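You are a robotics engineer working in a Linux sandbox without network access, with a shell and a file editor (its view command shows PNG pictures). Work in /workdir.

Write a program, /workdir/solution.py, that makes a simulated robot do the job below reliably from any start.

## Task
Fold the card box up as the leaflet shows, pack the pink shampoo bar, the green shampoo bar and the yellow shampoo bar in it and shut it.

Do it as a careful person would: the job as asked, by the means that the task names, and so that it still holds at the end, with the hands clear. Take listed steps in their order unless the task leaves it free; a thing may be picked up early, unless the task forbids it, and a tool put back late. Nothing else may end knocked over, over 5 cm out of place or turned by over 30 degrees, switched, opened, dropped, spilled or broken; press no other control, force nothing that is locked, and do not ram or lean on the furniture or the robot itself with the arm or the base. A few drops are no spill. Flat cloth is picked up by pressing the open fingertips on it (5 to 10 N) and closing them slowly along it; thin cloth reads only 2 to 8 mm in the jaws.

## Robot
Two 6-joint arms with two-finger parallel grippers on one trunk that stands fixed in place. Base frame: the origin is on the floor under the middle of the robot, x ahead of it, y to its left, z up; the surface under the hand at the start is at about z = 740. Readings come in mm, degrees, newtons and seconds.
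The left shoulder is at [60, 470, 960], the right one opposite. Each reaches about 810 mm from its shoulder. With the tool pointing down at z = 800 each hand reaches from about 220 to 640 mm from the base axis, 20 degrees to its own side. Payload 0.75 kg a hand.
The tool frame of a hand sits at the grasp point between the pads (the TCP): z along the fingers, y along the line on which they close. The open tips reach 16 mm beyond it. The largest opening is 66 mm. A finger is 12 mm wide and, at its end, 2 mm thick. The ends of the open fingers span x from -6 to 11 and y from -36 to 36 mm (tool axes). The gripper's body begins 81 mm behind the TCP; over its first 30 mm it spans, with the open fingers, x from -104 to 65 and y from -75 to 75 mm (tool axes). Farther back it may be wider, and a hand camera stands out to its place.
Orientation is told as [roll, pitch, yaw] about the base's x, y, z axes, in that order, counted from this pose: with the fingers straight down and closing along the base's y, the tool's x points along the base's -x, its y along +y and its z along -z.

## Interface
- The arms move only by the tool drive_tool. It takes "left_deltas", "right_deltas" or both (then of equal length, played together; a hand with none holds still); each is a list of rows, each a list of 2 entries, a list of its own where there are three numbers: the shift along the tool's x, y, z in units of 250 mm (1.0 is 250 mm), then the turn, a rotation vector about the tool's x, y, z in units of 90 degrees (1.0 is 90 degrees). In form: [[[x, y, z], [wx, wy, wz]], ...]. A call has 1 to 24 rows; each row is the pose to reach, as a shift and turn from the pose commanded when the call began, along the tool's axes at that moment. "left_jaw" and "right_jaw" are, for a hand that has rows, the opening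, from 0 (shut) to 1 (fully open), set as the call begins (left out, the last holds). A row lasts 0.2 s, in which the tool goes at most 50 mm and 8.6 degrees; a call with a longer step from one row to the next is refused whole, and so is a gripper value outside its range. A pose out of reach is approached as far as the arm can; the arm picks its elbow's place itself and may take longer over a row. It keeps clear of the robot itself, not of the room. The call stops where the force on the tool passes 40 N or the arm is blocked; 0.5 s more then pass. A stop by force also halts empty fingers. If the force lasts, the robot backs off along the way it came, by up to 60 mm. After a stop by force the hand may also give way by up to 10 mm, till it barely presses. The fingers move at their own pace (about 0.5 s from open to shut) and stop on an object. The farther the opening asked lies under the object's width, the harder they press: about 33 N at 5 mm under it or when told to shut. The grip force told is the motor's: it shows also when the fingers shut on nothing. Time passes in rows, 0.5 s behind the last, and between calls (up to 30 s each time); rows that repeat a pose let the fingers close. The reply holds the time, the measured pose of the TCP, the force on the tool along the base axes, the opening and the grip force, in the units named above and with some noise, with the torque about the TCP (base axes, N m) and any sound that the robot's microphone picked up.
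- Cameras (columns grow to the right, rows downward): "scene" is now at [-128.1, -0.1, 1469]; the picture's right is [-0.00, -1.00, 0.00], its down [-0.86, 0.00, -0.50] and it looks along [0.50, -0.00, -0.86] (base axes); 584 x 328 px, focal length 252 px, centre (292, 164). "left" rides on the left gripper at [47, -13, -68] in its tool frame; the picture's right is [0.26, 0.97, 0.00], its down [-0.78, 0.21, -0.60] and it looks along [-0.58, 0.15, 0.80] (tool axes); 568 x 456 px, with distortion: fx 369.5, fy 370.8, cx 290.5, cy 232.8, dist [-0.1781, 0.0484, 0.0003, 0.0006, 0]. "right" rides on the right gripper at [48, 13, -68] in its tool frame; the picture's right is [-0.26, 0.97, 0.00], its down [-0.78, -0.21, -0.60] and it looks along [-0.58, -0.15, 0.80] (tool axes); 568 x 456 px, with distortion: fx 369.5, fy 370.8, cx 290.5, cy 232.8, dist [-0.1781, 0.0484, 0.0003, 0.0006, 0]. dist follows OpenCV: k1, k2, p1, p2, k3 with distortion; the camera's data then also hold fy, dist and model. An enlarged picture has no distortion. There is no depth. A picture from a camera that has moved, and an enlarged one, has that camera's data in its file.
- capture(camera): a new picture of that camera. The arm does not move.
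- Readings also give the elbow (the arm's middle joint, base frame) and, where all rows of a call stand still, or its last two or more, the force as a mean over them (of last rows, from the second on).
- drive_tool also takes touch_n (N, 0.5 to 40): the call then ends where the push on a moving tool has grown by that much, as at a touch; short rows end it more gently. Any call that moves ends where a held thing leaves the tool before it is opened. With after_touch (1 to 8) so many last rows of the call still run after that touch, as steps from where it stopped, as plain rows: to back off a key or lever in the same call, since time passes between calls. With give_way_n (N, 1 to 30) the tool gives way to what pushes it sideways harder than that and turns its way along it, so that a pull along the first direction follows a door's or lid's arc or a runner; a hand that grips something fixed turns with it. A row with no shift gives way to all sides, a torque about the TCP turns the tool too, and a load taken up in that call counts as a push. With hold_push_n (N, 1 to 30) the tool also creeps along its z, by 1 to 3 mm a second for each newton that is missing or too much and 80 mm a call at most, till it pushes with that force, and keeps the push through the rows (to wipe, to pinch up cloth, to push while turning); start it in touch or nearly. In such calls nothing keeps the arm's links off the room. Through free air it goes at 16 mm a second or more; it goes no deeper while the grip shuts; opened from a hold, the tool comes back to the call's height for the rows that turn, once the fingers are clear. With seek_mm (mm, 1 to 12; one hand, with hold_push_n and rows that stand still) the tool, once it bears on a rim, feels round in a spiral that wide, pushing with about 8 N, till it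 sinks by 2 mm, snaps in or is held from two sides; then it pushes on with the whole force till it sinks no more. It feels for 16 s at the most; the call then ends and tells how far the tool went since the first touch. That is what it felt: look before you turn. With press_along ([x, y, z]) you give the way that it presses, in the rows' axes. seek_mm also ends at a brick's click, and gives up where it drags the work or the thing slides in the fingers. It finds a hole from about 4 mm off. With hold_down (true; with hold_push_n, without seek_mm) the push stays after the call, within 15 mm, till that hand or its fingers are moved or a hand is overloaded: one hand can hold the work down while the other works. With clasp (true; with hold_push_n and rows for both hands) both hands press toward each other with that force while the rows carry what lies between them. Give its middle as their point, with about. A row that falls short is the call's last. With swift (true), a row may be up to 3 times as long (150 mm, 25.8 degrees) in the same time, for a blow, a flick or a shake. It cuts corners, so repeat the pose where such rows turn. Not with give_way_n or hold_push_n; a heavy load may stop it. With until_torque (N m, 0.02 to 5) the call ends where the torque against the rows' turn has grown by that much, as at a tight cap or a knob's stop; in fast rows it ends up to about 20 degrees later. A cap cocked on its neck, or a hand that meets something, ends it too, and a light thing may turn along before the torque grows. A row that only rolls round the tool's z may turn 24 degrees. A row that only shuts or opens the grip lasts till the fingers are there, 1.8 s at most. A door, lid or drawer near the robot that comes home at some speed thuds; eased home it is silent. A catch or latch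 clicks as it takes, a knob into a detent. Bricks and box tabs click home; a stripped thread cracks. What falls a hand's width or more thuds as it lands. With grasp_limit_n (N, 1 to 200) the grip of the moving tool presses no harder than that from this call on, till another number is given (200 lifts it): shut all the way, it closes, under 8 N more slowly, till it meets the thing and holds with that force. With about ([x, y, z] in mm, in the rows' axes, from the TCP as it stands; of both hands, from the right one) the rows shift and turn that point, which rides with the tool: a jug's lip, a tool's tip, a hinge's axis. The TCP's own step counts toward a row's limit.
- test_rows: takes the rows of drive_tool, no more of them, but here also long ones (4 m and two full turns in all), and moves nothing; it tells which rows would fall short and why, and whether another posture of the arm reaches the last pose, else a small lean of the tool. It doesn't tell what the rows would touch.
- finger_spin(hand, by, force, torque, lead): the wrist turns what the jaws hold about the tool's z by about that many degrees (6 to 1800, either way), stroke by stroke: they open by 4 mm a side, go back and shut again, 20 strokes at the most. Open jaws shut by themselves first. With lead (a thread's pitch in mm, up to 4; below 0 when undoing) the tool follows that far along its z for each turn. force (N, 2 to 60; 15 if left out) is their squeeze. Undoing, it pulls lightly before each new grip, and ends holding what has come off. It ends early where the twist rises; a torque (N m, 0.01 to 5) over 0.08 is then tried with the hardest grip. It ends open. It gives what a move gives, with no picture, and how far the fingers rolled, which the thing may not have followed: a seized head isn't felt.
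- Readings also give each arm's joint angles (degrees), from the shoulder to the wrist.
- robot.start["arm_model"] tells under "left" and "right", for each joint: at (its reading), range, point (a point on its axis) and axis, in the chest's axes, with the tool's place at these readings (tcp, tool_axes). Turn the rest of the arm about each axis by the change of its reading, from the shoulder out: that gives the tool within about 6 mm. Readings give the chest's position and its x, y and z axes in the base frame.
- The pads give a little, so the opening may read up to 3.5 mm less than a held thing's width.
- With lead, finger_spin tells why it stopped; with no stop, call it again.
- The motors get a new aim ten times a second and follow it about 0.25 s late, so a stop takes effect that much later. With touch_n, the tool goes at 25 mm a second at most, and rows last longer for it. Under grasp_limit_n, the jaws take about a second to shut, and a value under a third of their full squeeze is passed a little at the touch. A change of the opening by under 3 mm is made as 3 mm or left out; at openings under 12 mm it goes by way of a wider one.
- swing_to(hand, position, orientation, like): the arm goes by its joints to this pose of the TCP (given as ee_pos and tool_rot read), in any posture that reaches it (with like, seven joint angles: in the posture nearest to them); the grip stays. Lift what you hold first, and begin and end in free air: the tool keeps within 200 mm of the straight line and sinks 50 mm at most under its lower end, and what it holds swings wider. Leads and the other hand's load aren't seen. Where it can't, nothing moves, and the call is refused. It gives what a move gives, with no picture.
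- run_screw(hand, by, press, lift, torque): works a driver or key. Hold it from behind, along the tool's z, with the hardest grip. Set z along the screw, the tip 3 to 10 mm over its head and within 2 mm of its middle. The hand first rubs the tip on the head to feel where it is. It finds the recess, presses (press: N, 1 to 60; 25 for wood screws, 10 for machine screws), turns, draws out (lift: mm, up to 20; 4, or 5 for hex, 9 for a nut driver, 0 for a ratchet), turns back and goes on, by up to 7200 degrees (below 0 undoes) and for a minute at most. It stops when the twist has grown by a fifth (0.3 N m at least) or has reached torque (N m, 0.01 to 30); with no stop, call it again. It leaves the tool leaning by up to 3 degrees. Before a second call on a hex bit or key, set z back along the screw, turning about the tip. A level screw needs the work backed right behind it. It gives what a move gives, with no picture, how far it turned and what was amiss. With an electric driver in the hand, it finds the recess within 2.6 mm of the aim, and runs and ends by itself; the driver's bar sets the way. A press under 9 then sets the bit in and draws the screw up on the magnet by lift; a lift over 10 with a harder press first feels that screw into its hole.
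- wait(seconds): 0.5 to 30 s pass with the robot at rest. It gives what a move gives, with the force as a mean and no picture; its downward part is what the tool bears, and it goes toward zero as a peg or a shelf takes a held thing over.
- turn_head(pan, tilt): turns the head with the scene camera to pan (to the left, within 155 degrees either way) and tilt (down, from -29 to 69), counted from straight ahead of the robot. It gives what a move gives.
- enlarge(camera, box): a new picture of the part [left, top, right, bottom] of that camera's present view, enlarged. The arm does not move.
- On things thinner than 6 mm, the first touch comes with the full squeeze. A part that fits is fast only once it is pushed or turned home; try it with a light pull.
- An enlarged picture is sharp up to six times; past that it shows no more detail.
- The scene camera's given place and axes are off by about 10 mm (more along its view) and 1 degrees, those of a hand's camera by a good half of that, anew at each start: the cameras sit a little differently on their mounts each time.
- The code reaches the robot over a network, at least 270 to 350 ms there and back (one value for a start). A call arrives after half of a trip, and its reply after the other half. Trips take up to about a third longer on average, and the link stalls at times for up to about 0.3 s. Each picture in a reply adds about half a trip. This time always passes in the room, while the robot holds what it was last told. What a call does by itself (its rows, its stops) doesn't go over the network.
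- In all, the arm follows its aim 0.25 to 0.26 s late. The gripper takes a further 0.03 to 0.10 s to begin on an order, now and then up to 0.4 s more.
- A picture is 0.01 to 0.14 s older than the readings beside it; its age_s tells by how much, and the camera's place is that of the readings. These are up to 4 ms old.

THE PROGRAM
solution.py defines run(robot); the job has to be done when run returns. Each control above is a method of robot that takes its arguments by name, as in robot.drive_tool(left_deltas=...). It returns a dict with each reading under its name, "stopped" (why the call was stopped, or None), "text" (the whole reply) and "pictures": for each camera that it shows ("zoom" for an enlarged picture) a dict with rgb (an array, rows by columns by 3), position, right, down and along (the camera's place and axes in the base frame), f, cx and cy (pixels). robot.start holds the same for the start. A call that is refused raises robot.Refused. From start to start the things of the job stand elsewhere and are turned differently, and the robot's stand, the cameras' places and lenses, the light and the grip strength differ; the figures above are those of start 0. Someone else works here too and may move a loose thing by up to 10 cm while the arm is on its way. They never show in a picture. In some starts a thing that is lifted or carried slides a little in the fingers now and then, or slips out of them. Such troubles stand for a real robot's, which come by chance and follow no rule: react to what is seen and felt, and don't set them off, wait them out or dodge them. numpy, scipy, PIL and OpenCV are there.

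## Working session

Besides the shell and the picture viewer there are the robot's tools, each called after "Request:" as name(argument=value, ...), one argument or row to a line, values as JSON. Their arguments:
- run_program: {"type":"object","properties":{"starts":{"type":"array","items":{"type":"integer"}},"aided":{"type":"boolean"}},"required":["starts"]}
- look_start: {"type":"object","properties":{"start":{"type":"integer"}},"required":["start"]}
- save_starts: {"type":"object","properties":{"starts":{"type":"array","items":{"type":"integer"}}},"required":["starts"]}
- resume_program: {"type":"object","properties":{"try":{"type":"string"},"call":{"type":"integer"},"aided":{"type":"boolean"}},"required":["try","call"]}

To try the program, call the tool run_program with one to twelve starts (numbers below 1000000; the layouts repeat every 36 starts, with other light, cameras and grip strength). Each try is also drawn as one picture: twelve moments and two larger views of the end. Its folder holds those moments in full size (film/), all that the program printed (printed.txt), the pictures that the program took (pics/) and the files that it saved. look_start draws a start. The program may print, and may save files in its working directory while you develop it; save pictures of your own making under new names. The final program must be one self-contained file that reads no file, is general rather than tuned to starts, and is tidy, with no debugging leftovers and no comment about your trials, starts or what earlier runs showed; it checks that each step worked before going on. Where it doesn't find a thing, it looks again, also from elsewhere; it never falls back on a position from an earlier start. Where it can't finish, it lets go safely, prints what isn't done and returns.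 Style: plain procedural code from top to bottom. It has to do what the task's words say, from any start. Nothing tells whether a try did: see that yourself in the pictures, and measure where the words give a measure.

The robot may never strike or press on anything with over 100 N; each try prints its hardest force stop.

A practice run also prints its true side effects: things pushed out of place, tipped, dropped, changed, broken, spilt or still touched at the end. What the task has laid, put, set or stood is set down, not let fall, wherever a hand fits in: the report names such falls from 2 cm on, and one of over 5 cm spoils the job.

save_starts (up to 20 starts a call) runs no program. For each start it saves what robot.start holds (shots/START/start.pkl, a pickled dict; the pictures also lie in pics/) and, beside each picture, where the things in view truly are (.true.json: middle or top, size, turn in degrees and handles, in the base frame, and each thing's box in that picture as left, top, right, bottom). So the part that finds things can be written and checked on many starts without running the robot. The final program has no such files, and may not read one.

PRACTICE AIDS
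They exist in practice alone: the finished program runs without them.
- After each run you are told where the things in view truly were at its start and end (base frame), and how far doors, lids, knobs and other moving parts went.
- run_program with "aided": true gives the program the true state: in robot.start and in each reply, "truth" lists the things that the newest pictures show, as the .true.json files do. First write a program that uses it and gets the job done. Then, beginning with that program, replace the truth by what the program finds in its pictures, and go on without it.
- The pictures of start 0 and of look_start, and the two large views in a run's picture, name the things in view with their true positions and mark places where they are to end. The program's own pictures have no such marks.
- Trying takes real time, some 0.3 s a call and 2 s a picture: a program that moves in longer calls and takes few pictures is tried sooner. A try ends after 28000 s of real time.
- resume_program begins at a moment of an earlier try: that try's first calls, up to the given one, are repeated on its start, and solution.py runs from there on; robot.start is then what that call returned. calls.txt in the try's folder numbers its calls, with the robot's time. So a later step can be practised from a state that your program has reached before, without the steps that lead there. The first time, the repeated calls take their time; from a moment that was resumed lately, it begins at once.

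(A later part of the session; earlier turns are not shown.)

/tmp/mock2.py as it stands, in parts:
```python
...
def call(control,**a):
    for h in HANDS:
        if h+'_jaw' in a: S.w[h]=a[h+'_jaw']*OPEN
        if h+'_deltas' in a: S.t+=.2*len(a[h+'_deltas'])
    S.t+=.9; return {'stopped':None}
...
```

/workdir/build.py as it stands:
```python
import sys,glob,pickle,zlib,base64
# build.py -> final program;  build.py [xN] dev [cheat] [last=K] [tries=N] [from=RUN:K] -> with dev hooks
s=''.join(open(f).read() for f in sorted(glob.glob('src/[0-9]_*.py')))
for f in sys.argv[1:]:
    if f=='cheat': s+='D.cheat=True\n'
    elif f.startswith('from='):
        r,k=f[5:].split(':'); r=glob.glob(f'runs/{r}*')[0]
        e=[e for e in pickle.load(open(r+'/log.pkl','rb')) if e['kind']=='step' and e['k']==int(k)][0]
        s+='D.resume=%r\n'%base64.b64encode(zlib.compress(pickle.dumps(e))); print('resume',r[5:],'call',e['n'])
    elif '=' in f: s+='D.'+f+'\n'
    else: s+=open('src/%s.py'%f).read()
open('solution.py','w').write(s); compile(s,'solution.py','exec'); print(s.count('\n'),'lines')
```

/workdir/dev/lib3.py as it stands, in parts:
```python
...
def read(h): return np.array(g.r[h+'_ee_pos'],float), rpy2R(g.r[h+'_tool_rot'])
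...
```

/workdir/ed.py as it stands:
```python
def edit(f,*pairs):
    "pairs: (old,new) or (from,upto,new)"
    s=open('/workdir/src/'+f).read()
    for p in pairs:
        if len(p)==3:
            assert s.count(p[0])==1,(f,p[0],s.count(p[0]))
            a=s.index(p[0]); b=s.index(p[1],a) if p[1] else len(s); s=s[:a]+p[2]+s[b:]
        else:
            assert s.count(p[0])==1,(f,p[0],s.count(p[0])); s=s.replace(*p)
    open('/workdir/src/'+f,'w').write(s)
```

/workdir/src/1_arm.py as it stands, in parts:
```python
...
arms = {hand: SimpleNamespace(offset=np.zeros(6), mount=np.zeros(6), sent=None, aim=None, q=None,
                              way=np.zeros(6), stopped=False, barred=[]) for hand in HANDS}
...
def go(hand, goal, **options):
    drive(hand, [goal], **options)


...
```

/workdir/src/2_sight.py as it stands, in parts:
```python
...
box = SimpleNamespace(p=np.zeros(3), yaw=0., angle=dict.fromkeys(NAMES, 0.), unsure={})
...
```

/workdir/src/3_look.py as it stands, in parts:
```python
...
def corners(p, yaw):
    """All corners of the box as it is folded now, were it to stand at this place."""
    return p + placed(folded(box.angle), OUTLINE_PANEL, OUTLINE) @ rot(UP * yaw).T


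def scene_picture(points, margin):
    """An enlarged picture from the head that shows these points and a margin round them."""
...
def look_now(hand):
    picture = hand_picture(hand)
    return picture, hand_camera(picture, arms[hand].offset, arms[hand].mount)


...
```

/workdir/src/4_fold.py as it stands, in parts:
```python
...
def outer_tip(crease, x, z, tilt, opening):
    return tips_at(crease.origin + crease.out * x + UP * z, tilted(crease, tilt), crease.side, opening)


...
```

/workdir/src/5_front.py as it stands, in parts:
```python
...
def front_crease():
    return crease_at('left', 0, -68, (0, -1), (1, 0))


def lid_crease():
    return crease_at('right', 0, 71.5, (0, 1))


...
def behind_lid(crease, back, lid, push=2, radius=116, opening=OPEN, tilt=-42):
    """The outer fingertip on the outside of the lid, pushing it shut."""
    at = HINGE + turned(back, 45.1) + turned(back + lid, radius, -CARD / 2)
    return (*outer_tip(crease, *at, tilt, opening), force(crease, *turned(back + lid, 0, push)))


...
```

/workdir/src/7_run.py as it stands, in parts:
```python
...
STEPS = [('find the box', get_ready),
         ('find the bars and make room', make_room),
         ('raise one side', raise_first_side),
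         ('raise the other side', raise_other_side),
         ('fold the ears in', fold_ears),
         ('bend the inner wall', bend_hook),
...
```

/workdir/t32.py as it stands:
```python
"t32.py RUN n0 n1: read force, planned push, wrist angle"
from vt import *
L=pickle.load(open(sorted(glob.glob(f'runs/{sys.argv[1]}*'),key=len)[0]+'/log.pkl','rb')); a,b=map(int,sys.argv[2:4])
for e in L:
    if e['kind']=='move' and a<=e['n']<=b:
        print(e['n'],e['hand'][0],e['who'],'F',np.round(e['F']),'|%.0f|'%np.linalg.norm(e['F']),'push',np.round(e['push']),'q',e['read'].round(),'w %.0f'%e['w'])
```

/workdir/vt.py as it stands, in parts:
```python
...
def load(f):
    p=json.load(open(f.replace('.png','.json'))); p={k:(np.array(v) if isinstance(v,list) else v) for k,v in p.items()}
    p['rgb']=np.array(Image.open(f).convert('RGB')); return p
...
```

```bash
cd /workdir; export OMP_NUM_THREADS=1 OPENBLAS_NUM_THREADS=1; python3 t22.py 086 087 088 089 | cut -c1-300
```

```text
086_13 P0 55 pin -70,51 L61 P52 |l -70,50 w7 b-1 L58 P92 |r L62 P95 |r L70 P106 |r L78 P107 |l -71,50 w10 b-1 L78 P112 |l -72,50 w14 b-1 L77 P118 |l -72,50 w17 b-1 L76 P122 |r L95 P85
086_14 P0 53 pin -70,48 L62 P48 |l -78,43 w9 b-0 L59 P77 |r L65 P87 |r L73 P93 |r L72 P94 |l -77,40 w13 b2 L72 P95 |l -80,38 w16 b2 L72 P95 |l -82,34 w21 b1 L72 P96 |r L88 P5
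086_14 P0 37 pin -70,49 L70 P33 |l -81,27 w9 b7 L73 P52 |r L75 P46 |r L83 P9 |r L88 P-20 |l -74,26 w13 b26 L88 P-24 |l -73,26 w17 b27 L88 P-25 |l -74,26 w22 b27 L88 P-27 |r L92 P-22
086_14 
086_14 P0 -2 pin -69,48 L72 P-2 |l -67,48 w8 b0 L72 P-28 |r L74 P-42 |r L76 P-59 |r L84 P-74 |l -68,48 w11 b0 L84 P-71 |l -68,48 w14 b0 L82 P-66 |l -69,48 w18 b0 L82 P-62 |r L93 P-35
086_16 P0 53 pin -66,48 L58 P52 |l -72,45 w4 b-6 L52 P82
086_16 P0 56 pin -69,48 L59 P54 |l -73,47 w5 b-4 L53 P80 |r L61 P101 |r L69 P109 |r L76 P111 |l -72,48 w11 b-4 L76 P116 |l -73,48 w14 b-4 L74 P120 |l -73,48 w18 b-4 L73 P124 |r L95 P85
086_17 P0 59 pin -68,50 L61 P56 |l -70,49 w7 b-3 L61 P99 |r L61 P97 |r L75 P110 |r L77 P109 |l -71,49 w10 b-2 L77 P114 |l -71,49 w13 b-3 L76 P118 |l -74,49 w18 b-5 L77 P123 |r L94 P86
086_18 P0 53 pin -69,49 L61 P49 |l -75,46 w3 b-2 L57 P69
086_18 P0 57 pin -68,49 L60 P55 |l -70,48 w7 b-2 L58 P93 |r L64 P101 |r L74 P106 |r L83 P104 |l -70,49 w10 b-2 L83 P107 |l -70,48 w14 b-2 L82 P116 |l -71,49 w17 b-2 L82 P120 |r L94 P85
086_20 P0 56 pin -69,50 L61 P54 |l -70,49 w8 b-2 L59 P94 |r L62 P95 |r L71 P106 |r L73 P107 |l -70,49 w12 b-2 L73 P112 |l -70,49 w15 b-2 L73 P117 |l -71,49 w20 b-2 L72 P124 |r L73 P95
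086_20 P0 69 pin -69,49 L65 P69 |l -68,49 w7 b1 L61 P97 |r L62 P95 |r L73 P107 |r L73 P108 |l -69,49 w12 b0 L73 P113 |l -70,49 w15 b0 L72 P118 |l -70,49 w19 b-1 L72 P124 |r L73 P95
086_20 P0 71 pin -69,49 L63 P71 |l -68,48 w8 b0 L61 P97 |r L67 P103 |r L75 P107 |r L78 P109 |l -68,49 w11 b0 L78 P113 |l -69,49 w13 b0 L77 P118 |l -71,49 w18 b-1 L77 P123 |r L95 P85
086_21 P0 56 pin -67,48 L60 P55 |l -69,47 w8 b-4 L59 P100 |r L66 P107 |r L74 P111 |r L76 P110 |l -70,47 w10 b-4 L76 P115 |l -70,47 w13 b-4 L75 P120 |l -71,47 w17 b-5 L74 P124 |r L95 P85
086_24 P0 52 pin -68,49 L60 P50 |l -72,47 w2 b-2 L55 P75 |r L62 P96 |r L70 P104 |r L82 P101 |l -71,47 w10 b-2 L82 P108 |l -72,48 w14 b-2 L81 P116 |l -72,48 w17 b-2 L80 P120 |r L94 P85
086_26 P0 54 pin -68,49 L60 P49 |l -73,48 w3 b-4 L54 P76
086_26 P0 56 pin -68,49 L61 P54 |l -71,48 w7 b-3 L58 P93 |r L72 P107 |r L83 P102 |l -71,48 w11 b-3 L83 P110 |l -72,48 w13 b-3 L82 P116 |l -72,48 w17 b-3 L82 P120 |r L95 P84
086_35 P0 55 pin -68,49 L61 P55 |l -70,48 w8 b-3 L60 P95 |r L64 P101 |r L73 P106 |r L80 P106 |l -70,48 w12 b-2 L83 P111 |l -71,48 w15 b-2 L82 P115 |l -72,48 w19 b-2 L82 P120 |r L95 P85
087_0  P0 62 pin -68,49 L60 P60 |l -70,48 w8 b-4 L59 P97 |r L64 P103 |r L75 P107 |r L80 P108 |r L95 P84
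087_1  P0 63 pin -69,48 L59 P60 |l -71,47 w9 b-3 L59 P99 |r L65 P106 |r L73 P111 |r L76 P110 |l -70,47 w8 b-3 L76 P110 |r L77 P109 |r L95 P85
087_12 P0 61 pin -70,49 L62 P58 |l -71,48 w7 b0 L62 P92 |r L63 P90 |r L76 P100 |r L81 P100 |r L93 P87
087_14 P0 62 pin -70,49 L60 P60 |l -71,48 w8 b-3 L60 P97 |r L66 P103 |r L74 P108 |r L78 P108 |l -71,48 w7 b-3 L78 P108 |r L82 P105 |r L94 P86
087_15 P0 60 pin -69,48 L61 P58 |l -71,47 w7 b-1 L61 P93 |r L63 P91 |r L74 P103 |r L81 P100 |r L94 P86
087_19 P0 62 pin -69,48 L60 P60 |l -71,48 w8 b-3 L60 P97 |r L61 P97 |r L73 P108 |r L78 P109 |r L95 P84
087_22 P0 62 pin -67,51 L60 P60 |l -71,50 w8 b-5 L60 P103 |r L64 P107 |r L72 P113 |r L75 P111 |l -71,49 w6 b-5 L75 P111 |r L76 P110 |l -72,50 w9 b-5 L82 P114 |r L85 P112 |r L95 P84
087_23 P0 65 pin -69,50 L60 P64 |l -70,50 w8 b-2 L60 P98 |r L64 P103 |r L73 P109 |r L77 P109 |l -69,50 w7 b-1 L77 P109 |r L79 P108 |r L95 P85
087_27 P0 63 pin -67,49 L60 P60 |l -70,48 w8 b-3 L61 P100 |r L61 P98 |r L74 P111 |r L76 P110 |l -69,48 w6 b-3 L76 P109 |r L78 P108 |r L95 P85
087_30 P0 63 pin -66,51 L59 P61 |l -68,48 w8 b-6 L60 P107 |r L62 P110 |r L69 P115 |r L70 P114 |l -68,47 w5 b-7 L70 P114 |r L70 P114 |l -68,48 w9 b-7 L71 P119 |r L72 P119 |l -70,48 w13 b-9 L72 P124 |r L72 P124 |l -72,49 w18 b-10 L71 P128 |r L72 P128 |l -69,48 w0 b-9 L75 P107
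087_30 P0 75 pin -68,52 L66 P76 |l -66,51 w7 b0 L62 P102 |r L70 P105 |r L78 P109 |r L79 P109 |l -66,51 w6 b0 L79 P109 |r L78 P108 |r L95 P84
087_30 P0 84 pin -68,49 L95 P84 |l -67,45 w9 b1 L96 P84 |r L96 P84 |r L96 P84 |r L96 P84 |r L95 P84
087_7  P0 62 pin -69,49 L60 P61 |l -70,48 w8 b-2 L60 P98 |r L61 P98 |r L72 P109 |r L76 P110 |l -69,48 w8 b-2 L76 P109 |r L78 P108 |r L95 P85
089_18 P0 62 pin -67,49 L60 P61 |l -69,48 w8 b-4 L59 P99 |r L65 P105 |r L76 P110 |r L77 P110 |l -69,48 w6 b-3 L77 P109 |r L84 P106 |r L95 P84
089_19 P0 64 pin -69,48 L60 P63 |l -69,48 w8 b-2 L60 P96 |r L66 P103 |r L73 P107 |r L79 P108 |r L95 P84
089_2  P0 63 pin -68,49 L60 P62 |l -70,48 w8 b-2 L60 P98 |r L61 P98 |r L72 P110 |r L76 P110 |l -70,48 w7 b-2 L76 P109 |r L78 P108 |r L95 P85
089_20 P0 61 pin -69,49 L61 P59 |l -72,47 w9 b-1 L62 P92 |r L63 P90 |r L75 P99 |r L80 P97 |r L93 P88
089_22 P0 68 pin -68,51 L60 P66 |l -69,50 w8 b-2 L61 P102 |r L67 P108 |r L74 P112 |r L76 P110 |l -69,50 w6 b-2 L76 P110 |r L84 P106 |r L95 P85
089_25 P0 64 pin -68,49 L60 P64 |l -69,48 w9 b-2 L59 P98 |r L64 P103 |r L73 P109 |r L78 P109 |l -69,48 w8 b-2 L78 P109 |r L78 P108 |r L95 P84
089_28 P0 62 pin -69,48 L61 P61 |l -71,47 w9 b-4 L60 P97 |r L74 P107 |r L79 P108 |l -71,47 w8 b-3 L79 P107 |r L81 P106 |r L92 P88
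089_29 P0 60 pin -69,49 L61 P58 |l -71,48 w8 b-1 L61 P95 |r L62 P93 |r L74 P104 |r L80 P104 |r L94 P86
089_32 P0 61 pin -70,49 L61 P59 |l -69,48 w7 b-1 L61 P95 |r L62 P95 |r L74 P106 |r L79 P107 |r L95 P84
089_33 P0 62 pin -68,50 L61 P58 |l -69,49 w8 b-2 L61 P98 |r L66 P104 |r L75 P109 |r L78 P109 |l -69,49 w7 b-2 L78 P108 |r L80 P107 |r L95 P85
089_5  P0 62 pin -68,50 L61 P60 |l -70,48 w8 b-1 L61 P95 |r L66 P100 |r L75 P104 |r L81 P103 |r L95 P85
```

```bash
cd /workdir; export OMP_NUM_THREADS=1 OPENBLAS_NUM_THREADS=1
cp -r src bak/src_093
python3 - <<'E'
from ed import edit
s=open('build.py').read()
s=s.replace("    elif '=' in f:","""    elif f.startswith('at='):
        r,n=f[3:].split(':'); r=glob.glob(f'runs/{r}*')[0]; L=[e for e in pickle.load(open(r+'/log.pkl','rb')) if e['n']<=int(n)]
        e=dict([e for e in L if e['kind']=='step'][-1]); e['state']=[x for x in L if 'state' in x][-1]['state']; e['n']=int(n)
        for m in L:
            if m['kind']=='move':
                e['state']['arms'][m['hand']].update({k:m[k] for k in('sent','aim','q','way')}); e['state']['box'].update(p=m['est'][0],yaw=m['est'][1])
        s+='D.resume=%r\\n'%base64.b64encode(zlib.compress(pickle.dumps(e))); print('resume',r[5:],'call',n)
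    elif '=' in f:""")
open('build.py','w').write(s)
E
cat > src/x3.py <<'E'


def exp():
    pin, crease = front_crease(), lid_crease()
    go('right', behind_lid(crease, 90, 86, 6, 80, 0, -46), hold=1)
    p, R = arms['left'].aim
    for d in (4, 8, 14, 20, 28, 36):
        go('left', (p - d * R[:, 2], R), hold=1)
    call('capture', camera='left')
    scene_picture(corners(box.p, box.yaw), 30)
STEPS[12]=('exp',exp)
E
python3 build.py x3 dev last=11 at=093_start174:735; grep -n "^73[0-9]\|^ *73[0-9]" runs/093_start174/calls.txt | cut -c1-200
```

```text
resume 093_start174 call 735
2112 lines
730:730 1632.9 s drive_tool
731:731 1634.2 s drive_tool
732:732 1635.5 s drive_tool
733:733 1636.8 s drive_tool
734:734 1638.1 s drive_tool
735:735 1639.6 s drive_tool
736:736 1641.3 s drive_tool
737:737 1643.2 s drive_tool
738:738 1646.9 s drive_tool
739:739 1651.2 s drive_tool
```

Request:
resume_program(
  try="093_start174",
  call=735,
  aided=true,
)

```text
start 174: the program ran to its end; ended at 1650 s after 9 calls; force stops 1, the hardest at 40 N; side effects: bar box lid is still touched; picture: runs/094_start174/film.png
truly, at the start (base frame, mm): card box middle [292.0, -107.0, 741.0], turned 145.0 degrees; shampoo bar middle [596.0, 208.0, 759.0], turned 124.0 degrees; card box inside top [291.0, -109.0, 743.0], turned 145.0 degrees; shampoo bar middle [516.0, 165.0, 759.0], turned 110.0 degrees; shampoo bar middle [437.0, 122.0, 759.0], turned 121.0 degrees; card box left side middle [389.0, -176.0, 741.0], turned to 0.0 degrees (shut 90.0, open 0.0); card box front wall middle [346.0, -30.0, 741.0], turned to -0.0 degrees (shut 90.0, open 0.0); card box back wall middle [238.0, -184.0, 741.0], turned to -0.0 degrees (shut 90.0, open 0.0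); card box left front ear middle [445.0, -97.0, 741.0], turned to -0.0 degrees (shut 90.0, open 0.0); card box wall top middle [361.0, -9.0, 741.0], turned to -0.0 degrees (shut 90.0, open 0.0); card box left back ear middle [335.0, -252.0, 741.0], turned to 0.0 degrees (shut 90.0, open 0.0); card box inner wall middle [376.0, 12.0, 741.0], turned to -0.0 degrees (shut 90.0, open 0.0); card box right side middle [195.0, -39.0, 741.0], turned to 0.0 degrees (shut 90.0, open 0.0); card box right front ear middle [251.0, 40.0, 741.0], turned to -0.0 degrees (shut 90.0, open 0.0); card box lid middle [186.0, -257.0, 741.0], turned to -0.0 degrees (shut 90.0, open 0.0); card box left lid wing middle [274.0, -322.0, 741.0], turned to 0.0 degrees (shut 90.0, open 0.0)
truly, at the end (base frame, mm): card box middle [329.0, -53.0, 741.0], turned -178.0 degrees; card box inside top [329.0, -55.0, 743.0], turned -178.0 degrees; card box lid middle [329.0, -60.0, 784.0], turned to 94.9 degrees (shut 90.0, open 0.0); card box wall top middle [327.0, 15.0, 786.0], turned to 95.1 degrees (shut 90.0, open 0.0); card box front wall middle [327.0, 19.0, 764.0], turned to 89.4 degrees (shut 90.0, open 0.0); card box inner wall middle [327.0, 12.0, 764.0], turned to 84.0 degrees (shut 90.0, open 0.0); card box back wall middle [331.0, -126.0, 764.0], turned to 87.5 degrees (shut 90.0, open 0.0); card box lid flap middle [328.0, 7.0, 763.0], turned to 84.7 degrees (shut 90.0, open 0.0); card box right lid wing middle [239.0, -60.0, 767.0], turned to 95.6 degrees (shut 90.0, open 0.0); card box right side middle [233.0, -56.0, 764.0], turned to 89.8 degrees (shut 90.0, open 0.0); card box left side middle [426.0, -51.0, 764.0], turned to 89.8 degrees (shut 90.0, open 0.0); drying board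 middle [516.0, 165.0, 744.0], turned 118.0 degrees; box leaflet middle [623.0, -273.0, 873.0], turned -88.0 degrees
truly, parts that move: card box left side turns from 90 (shut) to 0 (open) degrees: 0 at the start, 0 to 148.8 on the way, 89.8 at the end; card box front wall turns from 90 (shut) to 0 (open) degrees: -0 at the start, -4.1 to 90.7 on the way, 89.4 at the end; card box back wall turns from 90 (shut) to 0 (open) degrees: -0 at the start, -0.7 to 91 on the way, 87.5 at the end; card box left front ear turns from 90 (shut) to 0 (open) degrees: -0 at the start, -28.5 to 157.2 on the way, 89.6 at the end; card box wall top turns from 90 (shut) to 0 (open) degrees: -0 at the start, -0.2 to 118 on the way, 95.1 at the end; card box left back ear turns from 90 (shut) to 0 (open) degrees: 0 at the start, -29.1 to 160.4 on the way, 90.5 at the end; card box inner wall turns from 90 (shut) to 0 (open) degrees: -0 at the start, -2.8 to 108.7 on the way, 84 at the end; card box right side turns from 90 (shut) to 0 (open) degrees: 0 at the start, 0 to 151.8 on the way, 89.8 at the end
The box is folded, packed and shut.
```

```bash
cd /workdir; export OMP_NUM_THREADS=1 OPENBLAS_NUM_THREADS=1; cat runs/094_start174/dbg.txt; python3 mv.py 094_start174 712 760 B L P box; python3 t32.py 094_start174 730 760; python3 t32.py 093_start174 716 740
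```

```text
735 1640s ==== STEP 11 exp
744 1649s END F 89 T 95 I 84 B 88 L 95 P 85 s+ 90 w+ 96 f+ 90 b+ 90 s- 90 w- 96 f- 90 b- 90
736 r exp:2004         tip   -1   -6  47.6 err  -1   2 -6.0 w  0.0 f 26 B 88 L 94 P nan box 1 -7 1 t0
737 l exp:2007         tip   -3  -73  50.0 err  -2  -2 -1.0 w  0.0 f 22 B 88 L 95 P nan box 3 -10 1 t0
738 l exp:2007         tip   -1  -74  52.1 err  -1  -1 -2.0 w  0.0 f 23 B 88 L 95 P nan box 3 -10 1 t0
739 l exp:2007         tip    3  -77  56.8 err   3   0 -1.9 w  0.0 f 23 B 88 L 95 P nan box 3 -10 1 t0
740 l exp:2007         tip    2  -81  61.8 err   2  -0 -1.5 w  0.0 f 23 B 88 L 95 P nan box 3 -10 1 t0
741 l exp:2007         tip    2  -86  67.7 err   2   0 -1.7 w  0.0 f 23 B 88 L 95 P nan box 3 -10 1 t0
742 l exp:2007         tip    2  -92  75.1 err   2  -1 -0.5 w  0.0 f 23 B 88 L 95 P nan box 3 -10 1 t0
736 r exp:2004 F [-2. -2.  5.] |6| push [-0.  0. -6.] q [ 43.  31. 114.  90.  32. -33.] w 0
737 l exp:2007 F [ 4. -5. -5.] |8| push [0. 0. 0.] q [ 50.  34. 104.  67.  26. -11.] w 0
738 l exp:2007 F [ 5. -6. -6.] |10| push [0. 0. 0.] q [ 50.  33. 105.  67.  26. -11.] w 0
739 l exp:2007 F [ 4. -6. -5.] |8| push [0. 0. 0.] q [ 50.  32. 105.  67.  27. -11.] w 0
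740 l exp:2007 F [ 4. -7. -5.] |10| push [0. 0. 0.] q [ 50.  31. 106.  66.  27. -10.] w 0
741 l exp:2007 F [ 4. -5. -5.] |9| push [0. 0. 0.] q [ 49.  30. 107.  66.  27. -10.] w 0
742 l exp:2007 F [ 4. -6. -6.] |10| push [0. 0. 0.] q [ 49.  28. 108.  65.  28. -10.] w 0
716 l pin_front:1488 F [-5.  5.  2.] |7| push [0. 0. 0.] q [ 49.  26. 106.  70.  29. -12.] w 9
717 l pin_front:1489 F [-0.  0.  3.] |3| push [0. 0. 0.] q [ 49.  34. 106.  84.  28. -28.] w 9
718 l pin_front:1490 F [-2.  2. 13.] |13| push [-0. -0. -9.] q [ 49.  35. 106.  87.  28. -31.] w 8
719 r bring_lid_over:1899 F [ 0. -1.  4.] |4| push [0. 0. 0.] q [  1.  -0. 132.  52.  60. -27.] w 66
720 r bring_lid_over:1901 F [0. 0. 6.] |6| push [-0.  2. -1.] q [ 45.  19. 110.  61.  34.   2.] w 66
721 r bring_lid_over:1902 F [1. 1. 4.] |4| push [-0.  2. -1.] q [ 41.  20. 117.  77.  35. -19.] w 0
722 r bring_lid_over:1907 F [-12. -17.  14.] |25| push [-0.  1. -2.] q [ 42.  25. 115.  84.  34. -26.] w 0
723 l shut_lid:1920 F [-4. 14. 17.] |23| push [  0.  -4. -10.] q [53. 35. 95. 33. 31. 25.] w 8
724 r shut_lid:1922 F [ -8. -18.  20.] |28| push [-0.  1. -3.] q [ 42.  26. 115.  85.  33. -28.] w 0
725 r shut_lid:1922 F [-4. -6.  7.] |10| push [-0.  1. -4.] q [ 43.  28. 114.  88.  33. -30.] w 0
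726 r shut_lid:1922 F [-6. -8. 13.] |16| push [-0.  1. -5.] q [ 43.  29. 114.  89.  32. -31.] w 0
727 l shut_lid:1926 F [-2. 13. 20.] |23| push [  0.  -4. -10.] q [53. 35. 95. 32. 32. 25.] w 7
728 r shut_lid:1927 F [ -9. -18.  22.] |29| push [-0.  1. -5.] q [ 43.  29. 114.  89.  33. -31.] w 0
729 l shut_lid:1926 F [4. 3. 9.] |10| push [  0.  -4. -10.] q [52. 34. 99. 45. 28. 12.] w 9
730 r shut_lid:1927 F [-10. -18.  23.] |31| push [-0.  1. -5.] q [ 43.  29. 114.  89.  33. -32.] w 0
731 l shut_lid:1926 F [ 3.  5. 10.] |12| push [  0.  -4. -10.] q [ 51.  34. 101.  58.  26.  -2.] w 12
732 r shut_lid:1927 F [ -8. -18.  23.] |31| push [-0.  1. -5.] q [ 42.  29. 114.  89.  33. -31.] w 0
733 l shut_lid:1926 F [4. 5. 9.] |11| push [  0.  -4. -10.] q [ 50.  34. 103.  68.  26. -12.] w 16
734 r shut_lid:1927 F [ -7. -13.  15.] |21| push [-0.  1. -5.] q [ 42.  29. 114.  88.  33. -31.] w 0
735 l shut_lid:1928 F [ 3. -4.  7.] |9| push [-0. -0. -8.] q [ 50.  34. 104.  68.  26. -12.] w 0
736 l unpin_front:1497 F [ 5. -6. -6.] |10| push [0. 0. 0.] q [ 42.  21. 119.  71.  31. -21.] w 0
737 l shut_lid:1930 F [ 2. -2. -6.] |6| push [0. 0. 0.] q [ 42.   7. 119.  71.  32. -21.] w 0
738 l shut_lid:1930 F [-1. -0. -3.] |3| push [0. 0. 0.] q [ -0. -20. 117.  -2.  85.  -3.] w 66
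739 r shut_lid:1932 F [-0. -1.  3.] |3| push [-0.  0. -6.] q [ 43.  33. 114.  92.  32. -35.] w 0
740 r shut_lid:1934 F [ 5.  4. -5.] |8| push [0. 0. 0.] q [ 43.  31. 114.  93.  32. -35.] w 0
```

```bash
cd /workdir; export OMP_NUM_THREADS=1 OPENBLAS_NUM_THREADS=1
cat > src/x3.py <<'E'


def exp():
    pin, crease = front_crease(), lid_crease()
    for x,z in ((8,57),(25,66),(45,76),(80,95)):
        go('left', outer_tip(pin, x, z, -42, 0))
    look_now('left')
    scene_picture(corners(box.p, box.yaw), 60)
STEPS[12]=('exp',exp)
E
python3 build.py x3 dev last=11 at=093_start174:735
```

```text
resume 093_start174 call 735
2110 lines
```

Request:
resume_program(
  try="093_start174",
  call=735,
  aided=true,
)

```text
start 174: the program ran to its end; ended at 1646 s after 6 calls; force stops 0; side effects: bar box roll is still touched; picture: runs/095_start174/film.png
truly, at the start (base frame, mm): card box middle [292.0, -107.0, 741.0], turned 145.0 degrees; shampoo bar middle [596.0, 208.0, 759.0], turned 124.0 degrees; card box inside top [291.0, -109.0, 743.0], turned 145.0 degrees; shampoo bar middle [516.0, 165.0, 759.0], turned 110.0 degrees; shampoo bar middle [437.0, 122.0, 759.0], turned 121.0 degrees; card box left side middle [389.0, -176.0, 741.0], turned to 0.0 degrees (shut 90.0, open 0.0); card box front wall middle [346.0, -30.0, 741.0], turned to -0.0 degrees (shut 90.0, open 0.0); card box back wall middle [238.0, -184.0, 741.0], turned to -0.0 degrees (shut 90.0, open 0.0); card box left front ear middle [445.0, -97.0, 741.0], turned to -0.0 degrees (shut 90.0, open 0.0); card box wall top middle [361.0, -9.0, 741.0], turned to -0.0 degrees (shut 90.0, open 0.0); card box left back ear middle [335.0, -252.0, 741.0], turned to 0.0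 degrees (shut 90.0, open 0.0); card box inner wall middle [376.0, 12.0, 741.0], turned to -0.0 degrees (shut 90.0, open 0.0); card box right side middle [195.0, -39.0, 741.0], turned to 0.0 degrees (shut 90.0, open 0.0); card box right front ear middle [251.0, 40.0, 741.0], turned to -0.0 degrees (shut 90.0, open 0.0); card box lid middle [186.0, -257.0, 741.0], turned to -0.0 degrees (shut 90.0, open 0.0); card box left lid wing middle [274.0, -322.0, 741.0], turned to 0.0 degrees (shut 90.0, open 0.0)
truly, at the end (base frame, mm): card box middle [320.0, 41.0, 764.0], turned -179.0 degrees; card box wall top middle [320.0, 91.0, 829.0], turned to 95.0 degrees (shut 90.0, open 0.0); card box lid flap middle [320.0, 85.0, 820.0], turned to 89.8 degrees (shut 90.0, open 0.0); card box front wall middle [319.0, 101.0, 809.0], turned to 89.3 degrees (shut 90.0, open 0.0); card box inner wall middle [320.0, 95.0, 806.0], turned to 84.1 degrees (shut 90.0, open 0.0); card box back wall middle [321.0, -36.0, 762.0], turned to 86.8 degrees (shut 90.0, open 0.0); card box lid middle [320.0, 17.0, 810.0], turned to 88.2 degrees (shut 90.0, open 0.0); card box right lid wing middle [230.0, 25.0, 796.0], turned to 95.3 degrees (shut 90.0, open 0.0); card box left side middle [417.0, 35.0, 786.0], turned to 89.8 degrees (shut 90.0, open 0.0); card box right side middle [224.0, 32.0, 786.0], turned to 89.8 degrees (shut 90.0, open 0.0); drying board middle [516.0, 165.0, 744.0], turned 118.0 degrees; box leaflet middle [623.0, -273.0, 873.0], turned -88.0 degrees
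truly, parts that move: card box left side turns from 90 (shut) to 0 (open) degrees: 0 at the start, 0 to 89.8 on the way, 89.8 at the end; card box front wall turns from 90 (shut) to 0 (open) degrees: -0 at the start, -0 to 89.4 on the way, 89.3 at the end; card box back wall turns from 90 (shut) to 0 (open) degrees: -0 at the start, -0 to 89.8 on the way, 86.8 at the end; card box left front ear turns from 90 (shut) to 0 (open) degrees: -0 at the start, -0 to -0 on the way, -0 at the end; card box wall top turns from 90 (shut) to 0 (open) degrees: -0 at the start, -0 to 95.1 on the way, 95 at the end; card box left back ear turns from 90 (shut) to 0 (open) degrees: 0 at the start, 0 to 0 on the way, 0 at the end; card box inner wall turns from 90 (shut) to 0 (open) degrees: -0 at the start, -0 to 84.1 on the way, 84.1 at the end; card box right side turns from 90 (shut) to 0 (open) degrees: 0 at the start, 0 to 89.8 on the way, 89.8 at the end
The box is folded, packed and shut.
```

```bash
cd /workdir; export OMP_NUM_THREADS=1 OPENBLAS_NUM_THREADS=1; python3 mv.py 095_start174 712 760 B L P T I box; ls runs/095_start174/pics | tail
```

```text
736 l exp:2005         tip    1  -77  55.2 err   1  -1 -1.8 w  0.0 f 25 T 95 I 84 B 87 L 87 P 90 box 8 -17 0 t3
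737 l exp:2005         tip    5  -92  63.7 err   5   1 -2.3 w  0.0 f 25 T 95 I 84 B 87 L 88 P 90 box 12 -34 0 t6
738 l exp:2005         tip    2 -113  73.5 err   2   0 -2.4 w  0.0 f 24 T 95 I 84 B 87 L 88 P 90 box 8 -59 0 t11
739 l exp:2005         tip    3 -148  91.2 err   3   0 -3.7 w  0.0 f 24 T 95 I 84 B 87 L 88 P 90 box 10 -103 0 t19
806_left.json
806_left.png
807_zoom.json
807_zoom.png
```

```bash
cd /workdir; python3 - <<'E'
from PIL import Image
import glob
a=Image.open('runs/095_start174/pics/806_left.png');b=Image.open('runs/095_start174/pics/807_zoom.png')
print(a.size,b.size)
m=Image.new('RGB',(a.width+b.width,max(a.height,b.height)));m.paste(a,(0,0));m.paste(b,(a.width,0));m.save('m.png')
E
```

```text
(568, 456) (584, 328)
```

View /workdir/m.png

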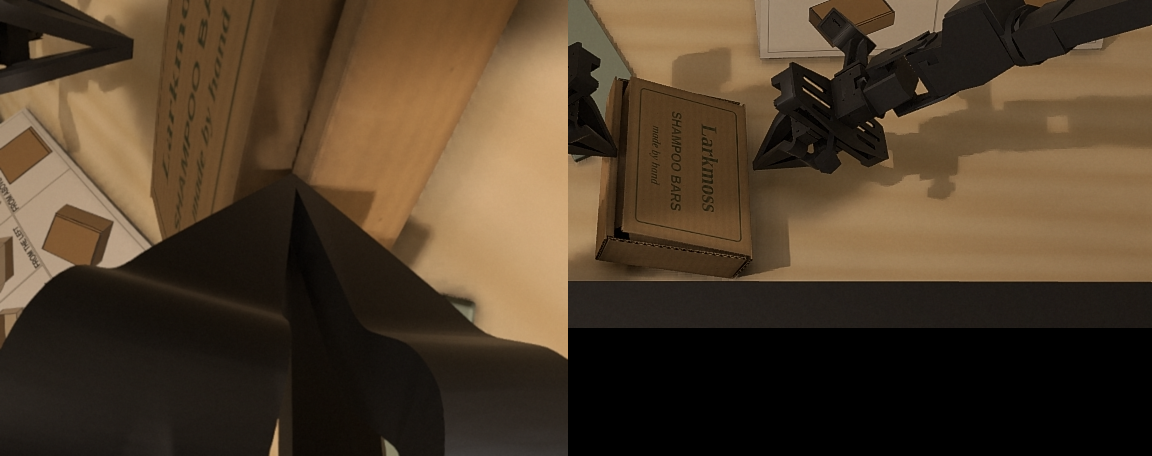

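```bash
cd /workdir; export OMP_NUM_THREADS=1 OPENBLAS_NUM_THREADS=1; grep -h -c . runs/092_*/printed.txt | tr '\n' ' '; grep "Trying" runs/092_*/printed.txt runs/093_*/printed.txt runs/089_*/printed.txt | cut -c1-200; cat t33.py; python3 t33.py 093 089 | cut -c1-200; python3 t32.py 093_start170 795 810; python3 t32.py 093_start174 458 468; python3 t32.py 093_start178 178 188
```

```text
1 1 1 1 1 1 1 1 1 3 1 1 runs/093_start159/printed.txt:Trying to raise the other side: the right hand was stopped: stopped in row 2 (right hand): the force on the tool passed its limit at 40 N (the readings are from after the
runs/093_start170/printed.txt:Trying to shut the lid: the right hand was stopped: stopped in row 1 (right hand): the force on the tool passed its limit at 40 N (the readings are from after the stop); 
runs/093_start174/printed.txt:Trying to fold the near wing: the right hand was stopped: stopped in row 1 (right hand): the force on the tool passed its limit at 40 N (the readings are from after the s
runs/093_start174/printed.txt:Trying to shut the lid: the lid does not stay shut.
runs/093_start177/printed.txt:Trying to raise the other side: the panel stays at 86 degrees.
runs/093_start178/printed.txt:Trying to raise the other side: the right hand was stopped: stopped in row 1 (right hand): the force on the tool passed its limit at 40 N (the readings are from after the
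runs/089_start34/printed.txt:Trying to raise the back wall: the box is not seen as it should be.
runs/089_start34/printed.txt:Trying to raise the back wall: the box is not seen as it should be.
runs/089_start34/printed.txt:Trying to raise the back wall: the box is not seen as it should be.
runs/089_start34/printed.txt:Trying to raise the back wall: the box is not seen as it should be.
"t33.py RUN..: largest read forces per try"
from vt import *
for r in sorted(sum((glob.glob(f'runs/{a}*/log.pkl') for a in sys.argv[1:]),[])):
    M={}
    for e in pickle.load(open(r,'rb')):
        if e['kind']=='move': w=e['who'].split(':')[0]; M[w]=max(M.get(w,0),np.linalg.norm(e['F']))
    print(r[5:-8],' '.join('%s %.0f'%kv for kv in sorted(M.items(),key=lambda kv:-kv[1])[:4]))
089_start18 stroke 36 feel_level 32 roll_over 24 shut_lid 23
089_start19 feel_level 33 stroke 32 roll_over 26 lean_on 23
089_start2 stroke 33 feel_level 32 roll_over 30 shut_lid 28
089_start20 feel_level 35 stroke 34 shut_lid 30 bring_lid_over 21
089_start22 stroke 36 feel_level 35 take_bar 31 pack_bar 29
089_start25 stroke 33 feel_level 32 shut_lid 25 roll_over 21
089_start28 stroke 33 feel_level 33 shut_lid 28 bring_lid_over 23
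089_start29 stroke 36 shut_lid 32 feel_level 31 roll_over 27
089_start32 feel_level 32 stroke 32 shut_lid 28 roll_over 22
089_start33 feel_level 36 stroke 35 shut_lid 29 bring_lid_over 26
089_start34 stroke 36 feel_level 33 lean_on 24 bend_hook 21
089_start5 feel_level 33 stroke 32 shut_lid 26 roll_over 22
093_start149 stroke 35 feel_level 32 shut_lid 31 bring_lid_over 20
093_start151 stroke 32 feel_level 31 shut_lid 28 roll_over 25
093_start155 feel_level 32 stroke 31 roll_over 27 bring_lid_over 25
093_start156 shut_lid 31 stroke 31 roll_over 30 feel_level 30
093_start157 stroke 32 feel_level 30 shut_lid 27 roll_over 26
093_start159 stroke 31 feel_level 30 roll_over 27 shut_lid 26
093_start161 feel_level 31 stroke 31 roll_over 26 shut_lid 25
093_start163 stroke 34 feel_level 33 shut_lid 28 lean_on 23
093_start170 feel_level 36 stroke 33 shut_lid 33 roll_over 23
093_start174 feel_level 34 stroke 33 shut_lid 31 roll_over 26
093_start177 stroke 33 feel_level 33 lean_on 24 roll_over 23
093_start178 stroke 34 feel_level 34 shut_lid 33 roll_over 27
797 l look_from:901 F [ 1. -2.  4.] |4| push [0. 0. 0.] q [ 60.   8. 122.  58.  23.   8.] w 66
799 l pin_front:1488 F [-7.  4.  2.] |8| push [0. 0. 0.] q [ 48.  27. 104.  73.  30. -14.] w 10
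800 l pin_front:1489 F [ 2. -0.  3.] |4| push [0. 0. 0.] q [ 48.  35. 105.  87.  28. -30.] w 10
801 l pin_front:1490 F [0. 2. 9.] |9| push [-0. -0. -9.] q [ 48.  35. 105.  89.  28. -32.] w 9
802 r bring_lid_over:1899 F [ 0. -0.  3.] |3| push [0. 0. 0.] q [  1.  -3. 136.  51.  59. -29.] w 66
803 r bring_lid_over:1901 F [-0. -0.  5.] |5| push [ 0.  2. -1.] q [ 45.  18. 111.  59.  33.   1.] w 66
804 r bring_lid_over:1902 F [0. 1. 5.] |5| push [ 0.  2. -1.] q [ 41.  19. 119.  77.  34. -21.] w 0
805 r bring_lid_over:1907 F [ -8. -12.  11.] |18| push [ 0.  1. -2.] q [ 42.  24. 117.  85.  32. -29.] w 0
806 l shut_lid:1920 F [-5. 15. 19.] |25| push [ -0.  -4. -10.] q [52. 36. 94. 38. 30. 21.] w 8
807 r shut_lid:1922 F [-13. -20.  22.] |33| push [ 0.  1. -3.] q [ 42.  25. 117.  86.  32. -30.] w 0
809 r let_go:1959 F [ 2.  2. -3.] |4| push [0. 0. 0.] q [ 43.  26. 117.  87.  32. -31.] w 14
810 r let_go:1960 F [ 5.  4. -4.] |8| push [0. 0. 0.] q [ 39.  19. 120.  82.  35. -28.] w 14
458 r feel_level:1134 F [1. 1. 2.] |3| push [0. 0. 0.] q [ 36.  20. 129.   4.  33. -54.] w 66
459 r feel_level:1135 F [-2. -3. 23.] |23| push [ -0.  -0. -19.] q [ 36.  21. 129.   4.  32. -52.] w 65
460 r feel_level:1137 F [ 4.  0. 15.] |16| push [ -0.  -0. -19.] q [ 39.  19. 133.  -5.  25. -41.] w 66
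461 r feel_level:1141 F [-10.  -7.  31.] |34| push [ -0.  -0. -19.] q [ 38.  20. 131.  -1.  28. -47.] w 65
462 r stroke:1166 F [-9. -7. 28.] |30| push [  1.   0. -19.] q [ 37.  21. 130.  -1.  29. -47.] w 52
463 r stroke:1178 F [-7. -3. 24.] |25| push [  3.   0. -19.] q [ 27.  34. 106.  15.  66. -69.] w 39
465 r stroke:1189 F [-2. -2. 17.] |17| push [-0. -0. -9.] q [ 27.  34. 106.  16.  67. -69.] w 41
467 r let_go:1959 F [-2.  0.  4.] |4| push [0. 0. 0.] q [ 27.  33. 106.  16.  68. -69.] w 65
468 r let_go:1960 F [-1.  0. -4.] |5| push [0. 0. 0.] q [ 26.  31. 102.  15.  73. -68.] w 66
178 r feel_level:1134 F [2. 1. 3.] |4| push [0. 0. 0.] q [ 45.  23. 123.   8.  37. -44.] w 66
179 r feel_level:1135 F [-6. -6. 26.] |27| push [ -0.  -0. -19.] q [ 45.  23. 123.   7.  37. -43.] w 66
180 r feel_level:1137 F [4. 5. 7.] |9| push [ -0.  -0. -19.] q [ 48.  22. 127.  -2.  30. -32.] w 66
181 r feel_level:1141 F [-7. -7. 28.] |30| push [ -0.  -0. -19.] q [ 47.  22. 126.  -1.  31. -34.] w 66
182 r stroke:1166 F [-14.  -8.  31.] |34| push [  1.   0. -19.] q [ 47.  23. 126.  -0.  32. -35.] w 65
183 r stroke:1178 F [-5. -3. 20.] |21| push [  3.   0. -19.] q [ 34.  35. 104.  23.  67. -63.] w 50
185 r stroke:1189 F [-2. -3. 13.] |13| push [-0. -0. -9.] q [ 34.  35. 104.  23.  68. -63.] w 53
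187 r let_go:1959 F [-1. -1. -1.] |2| push [0. 0. 0.] q [ 34.  35. 104.  23.  69. -63.] w 65
188 r let_go:1960 F [-2. -0. -5.] |5| push [0. 0. 0.] q [ 33.  32.  99.  22.  75. -62.] w 66
```

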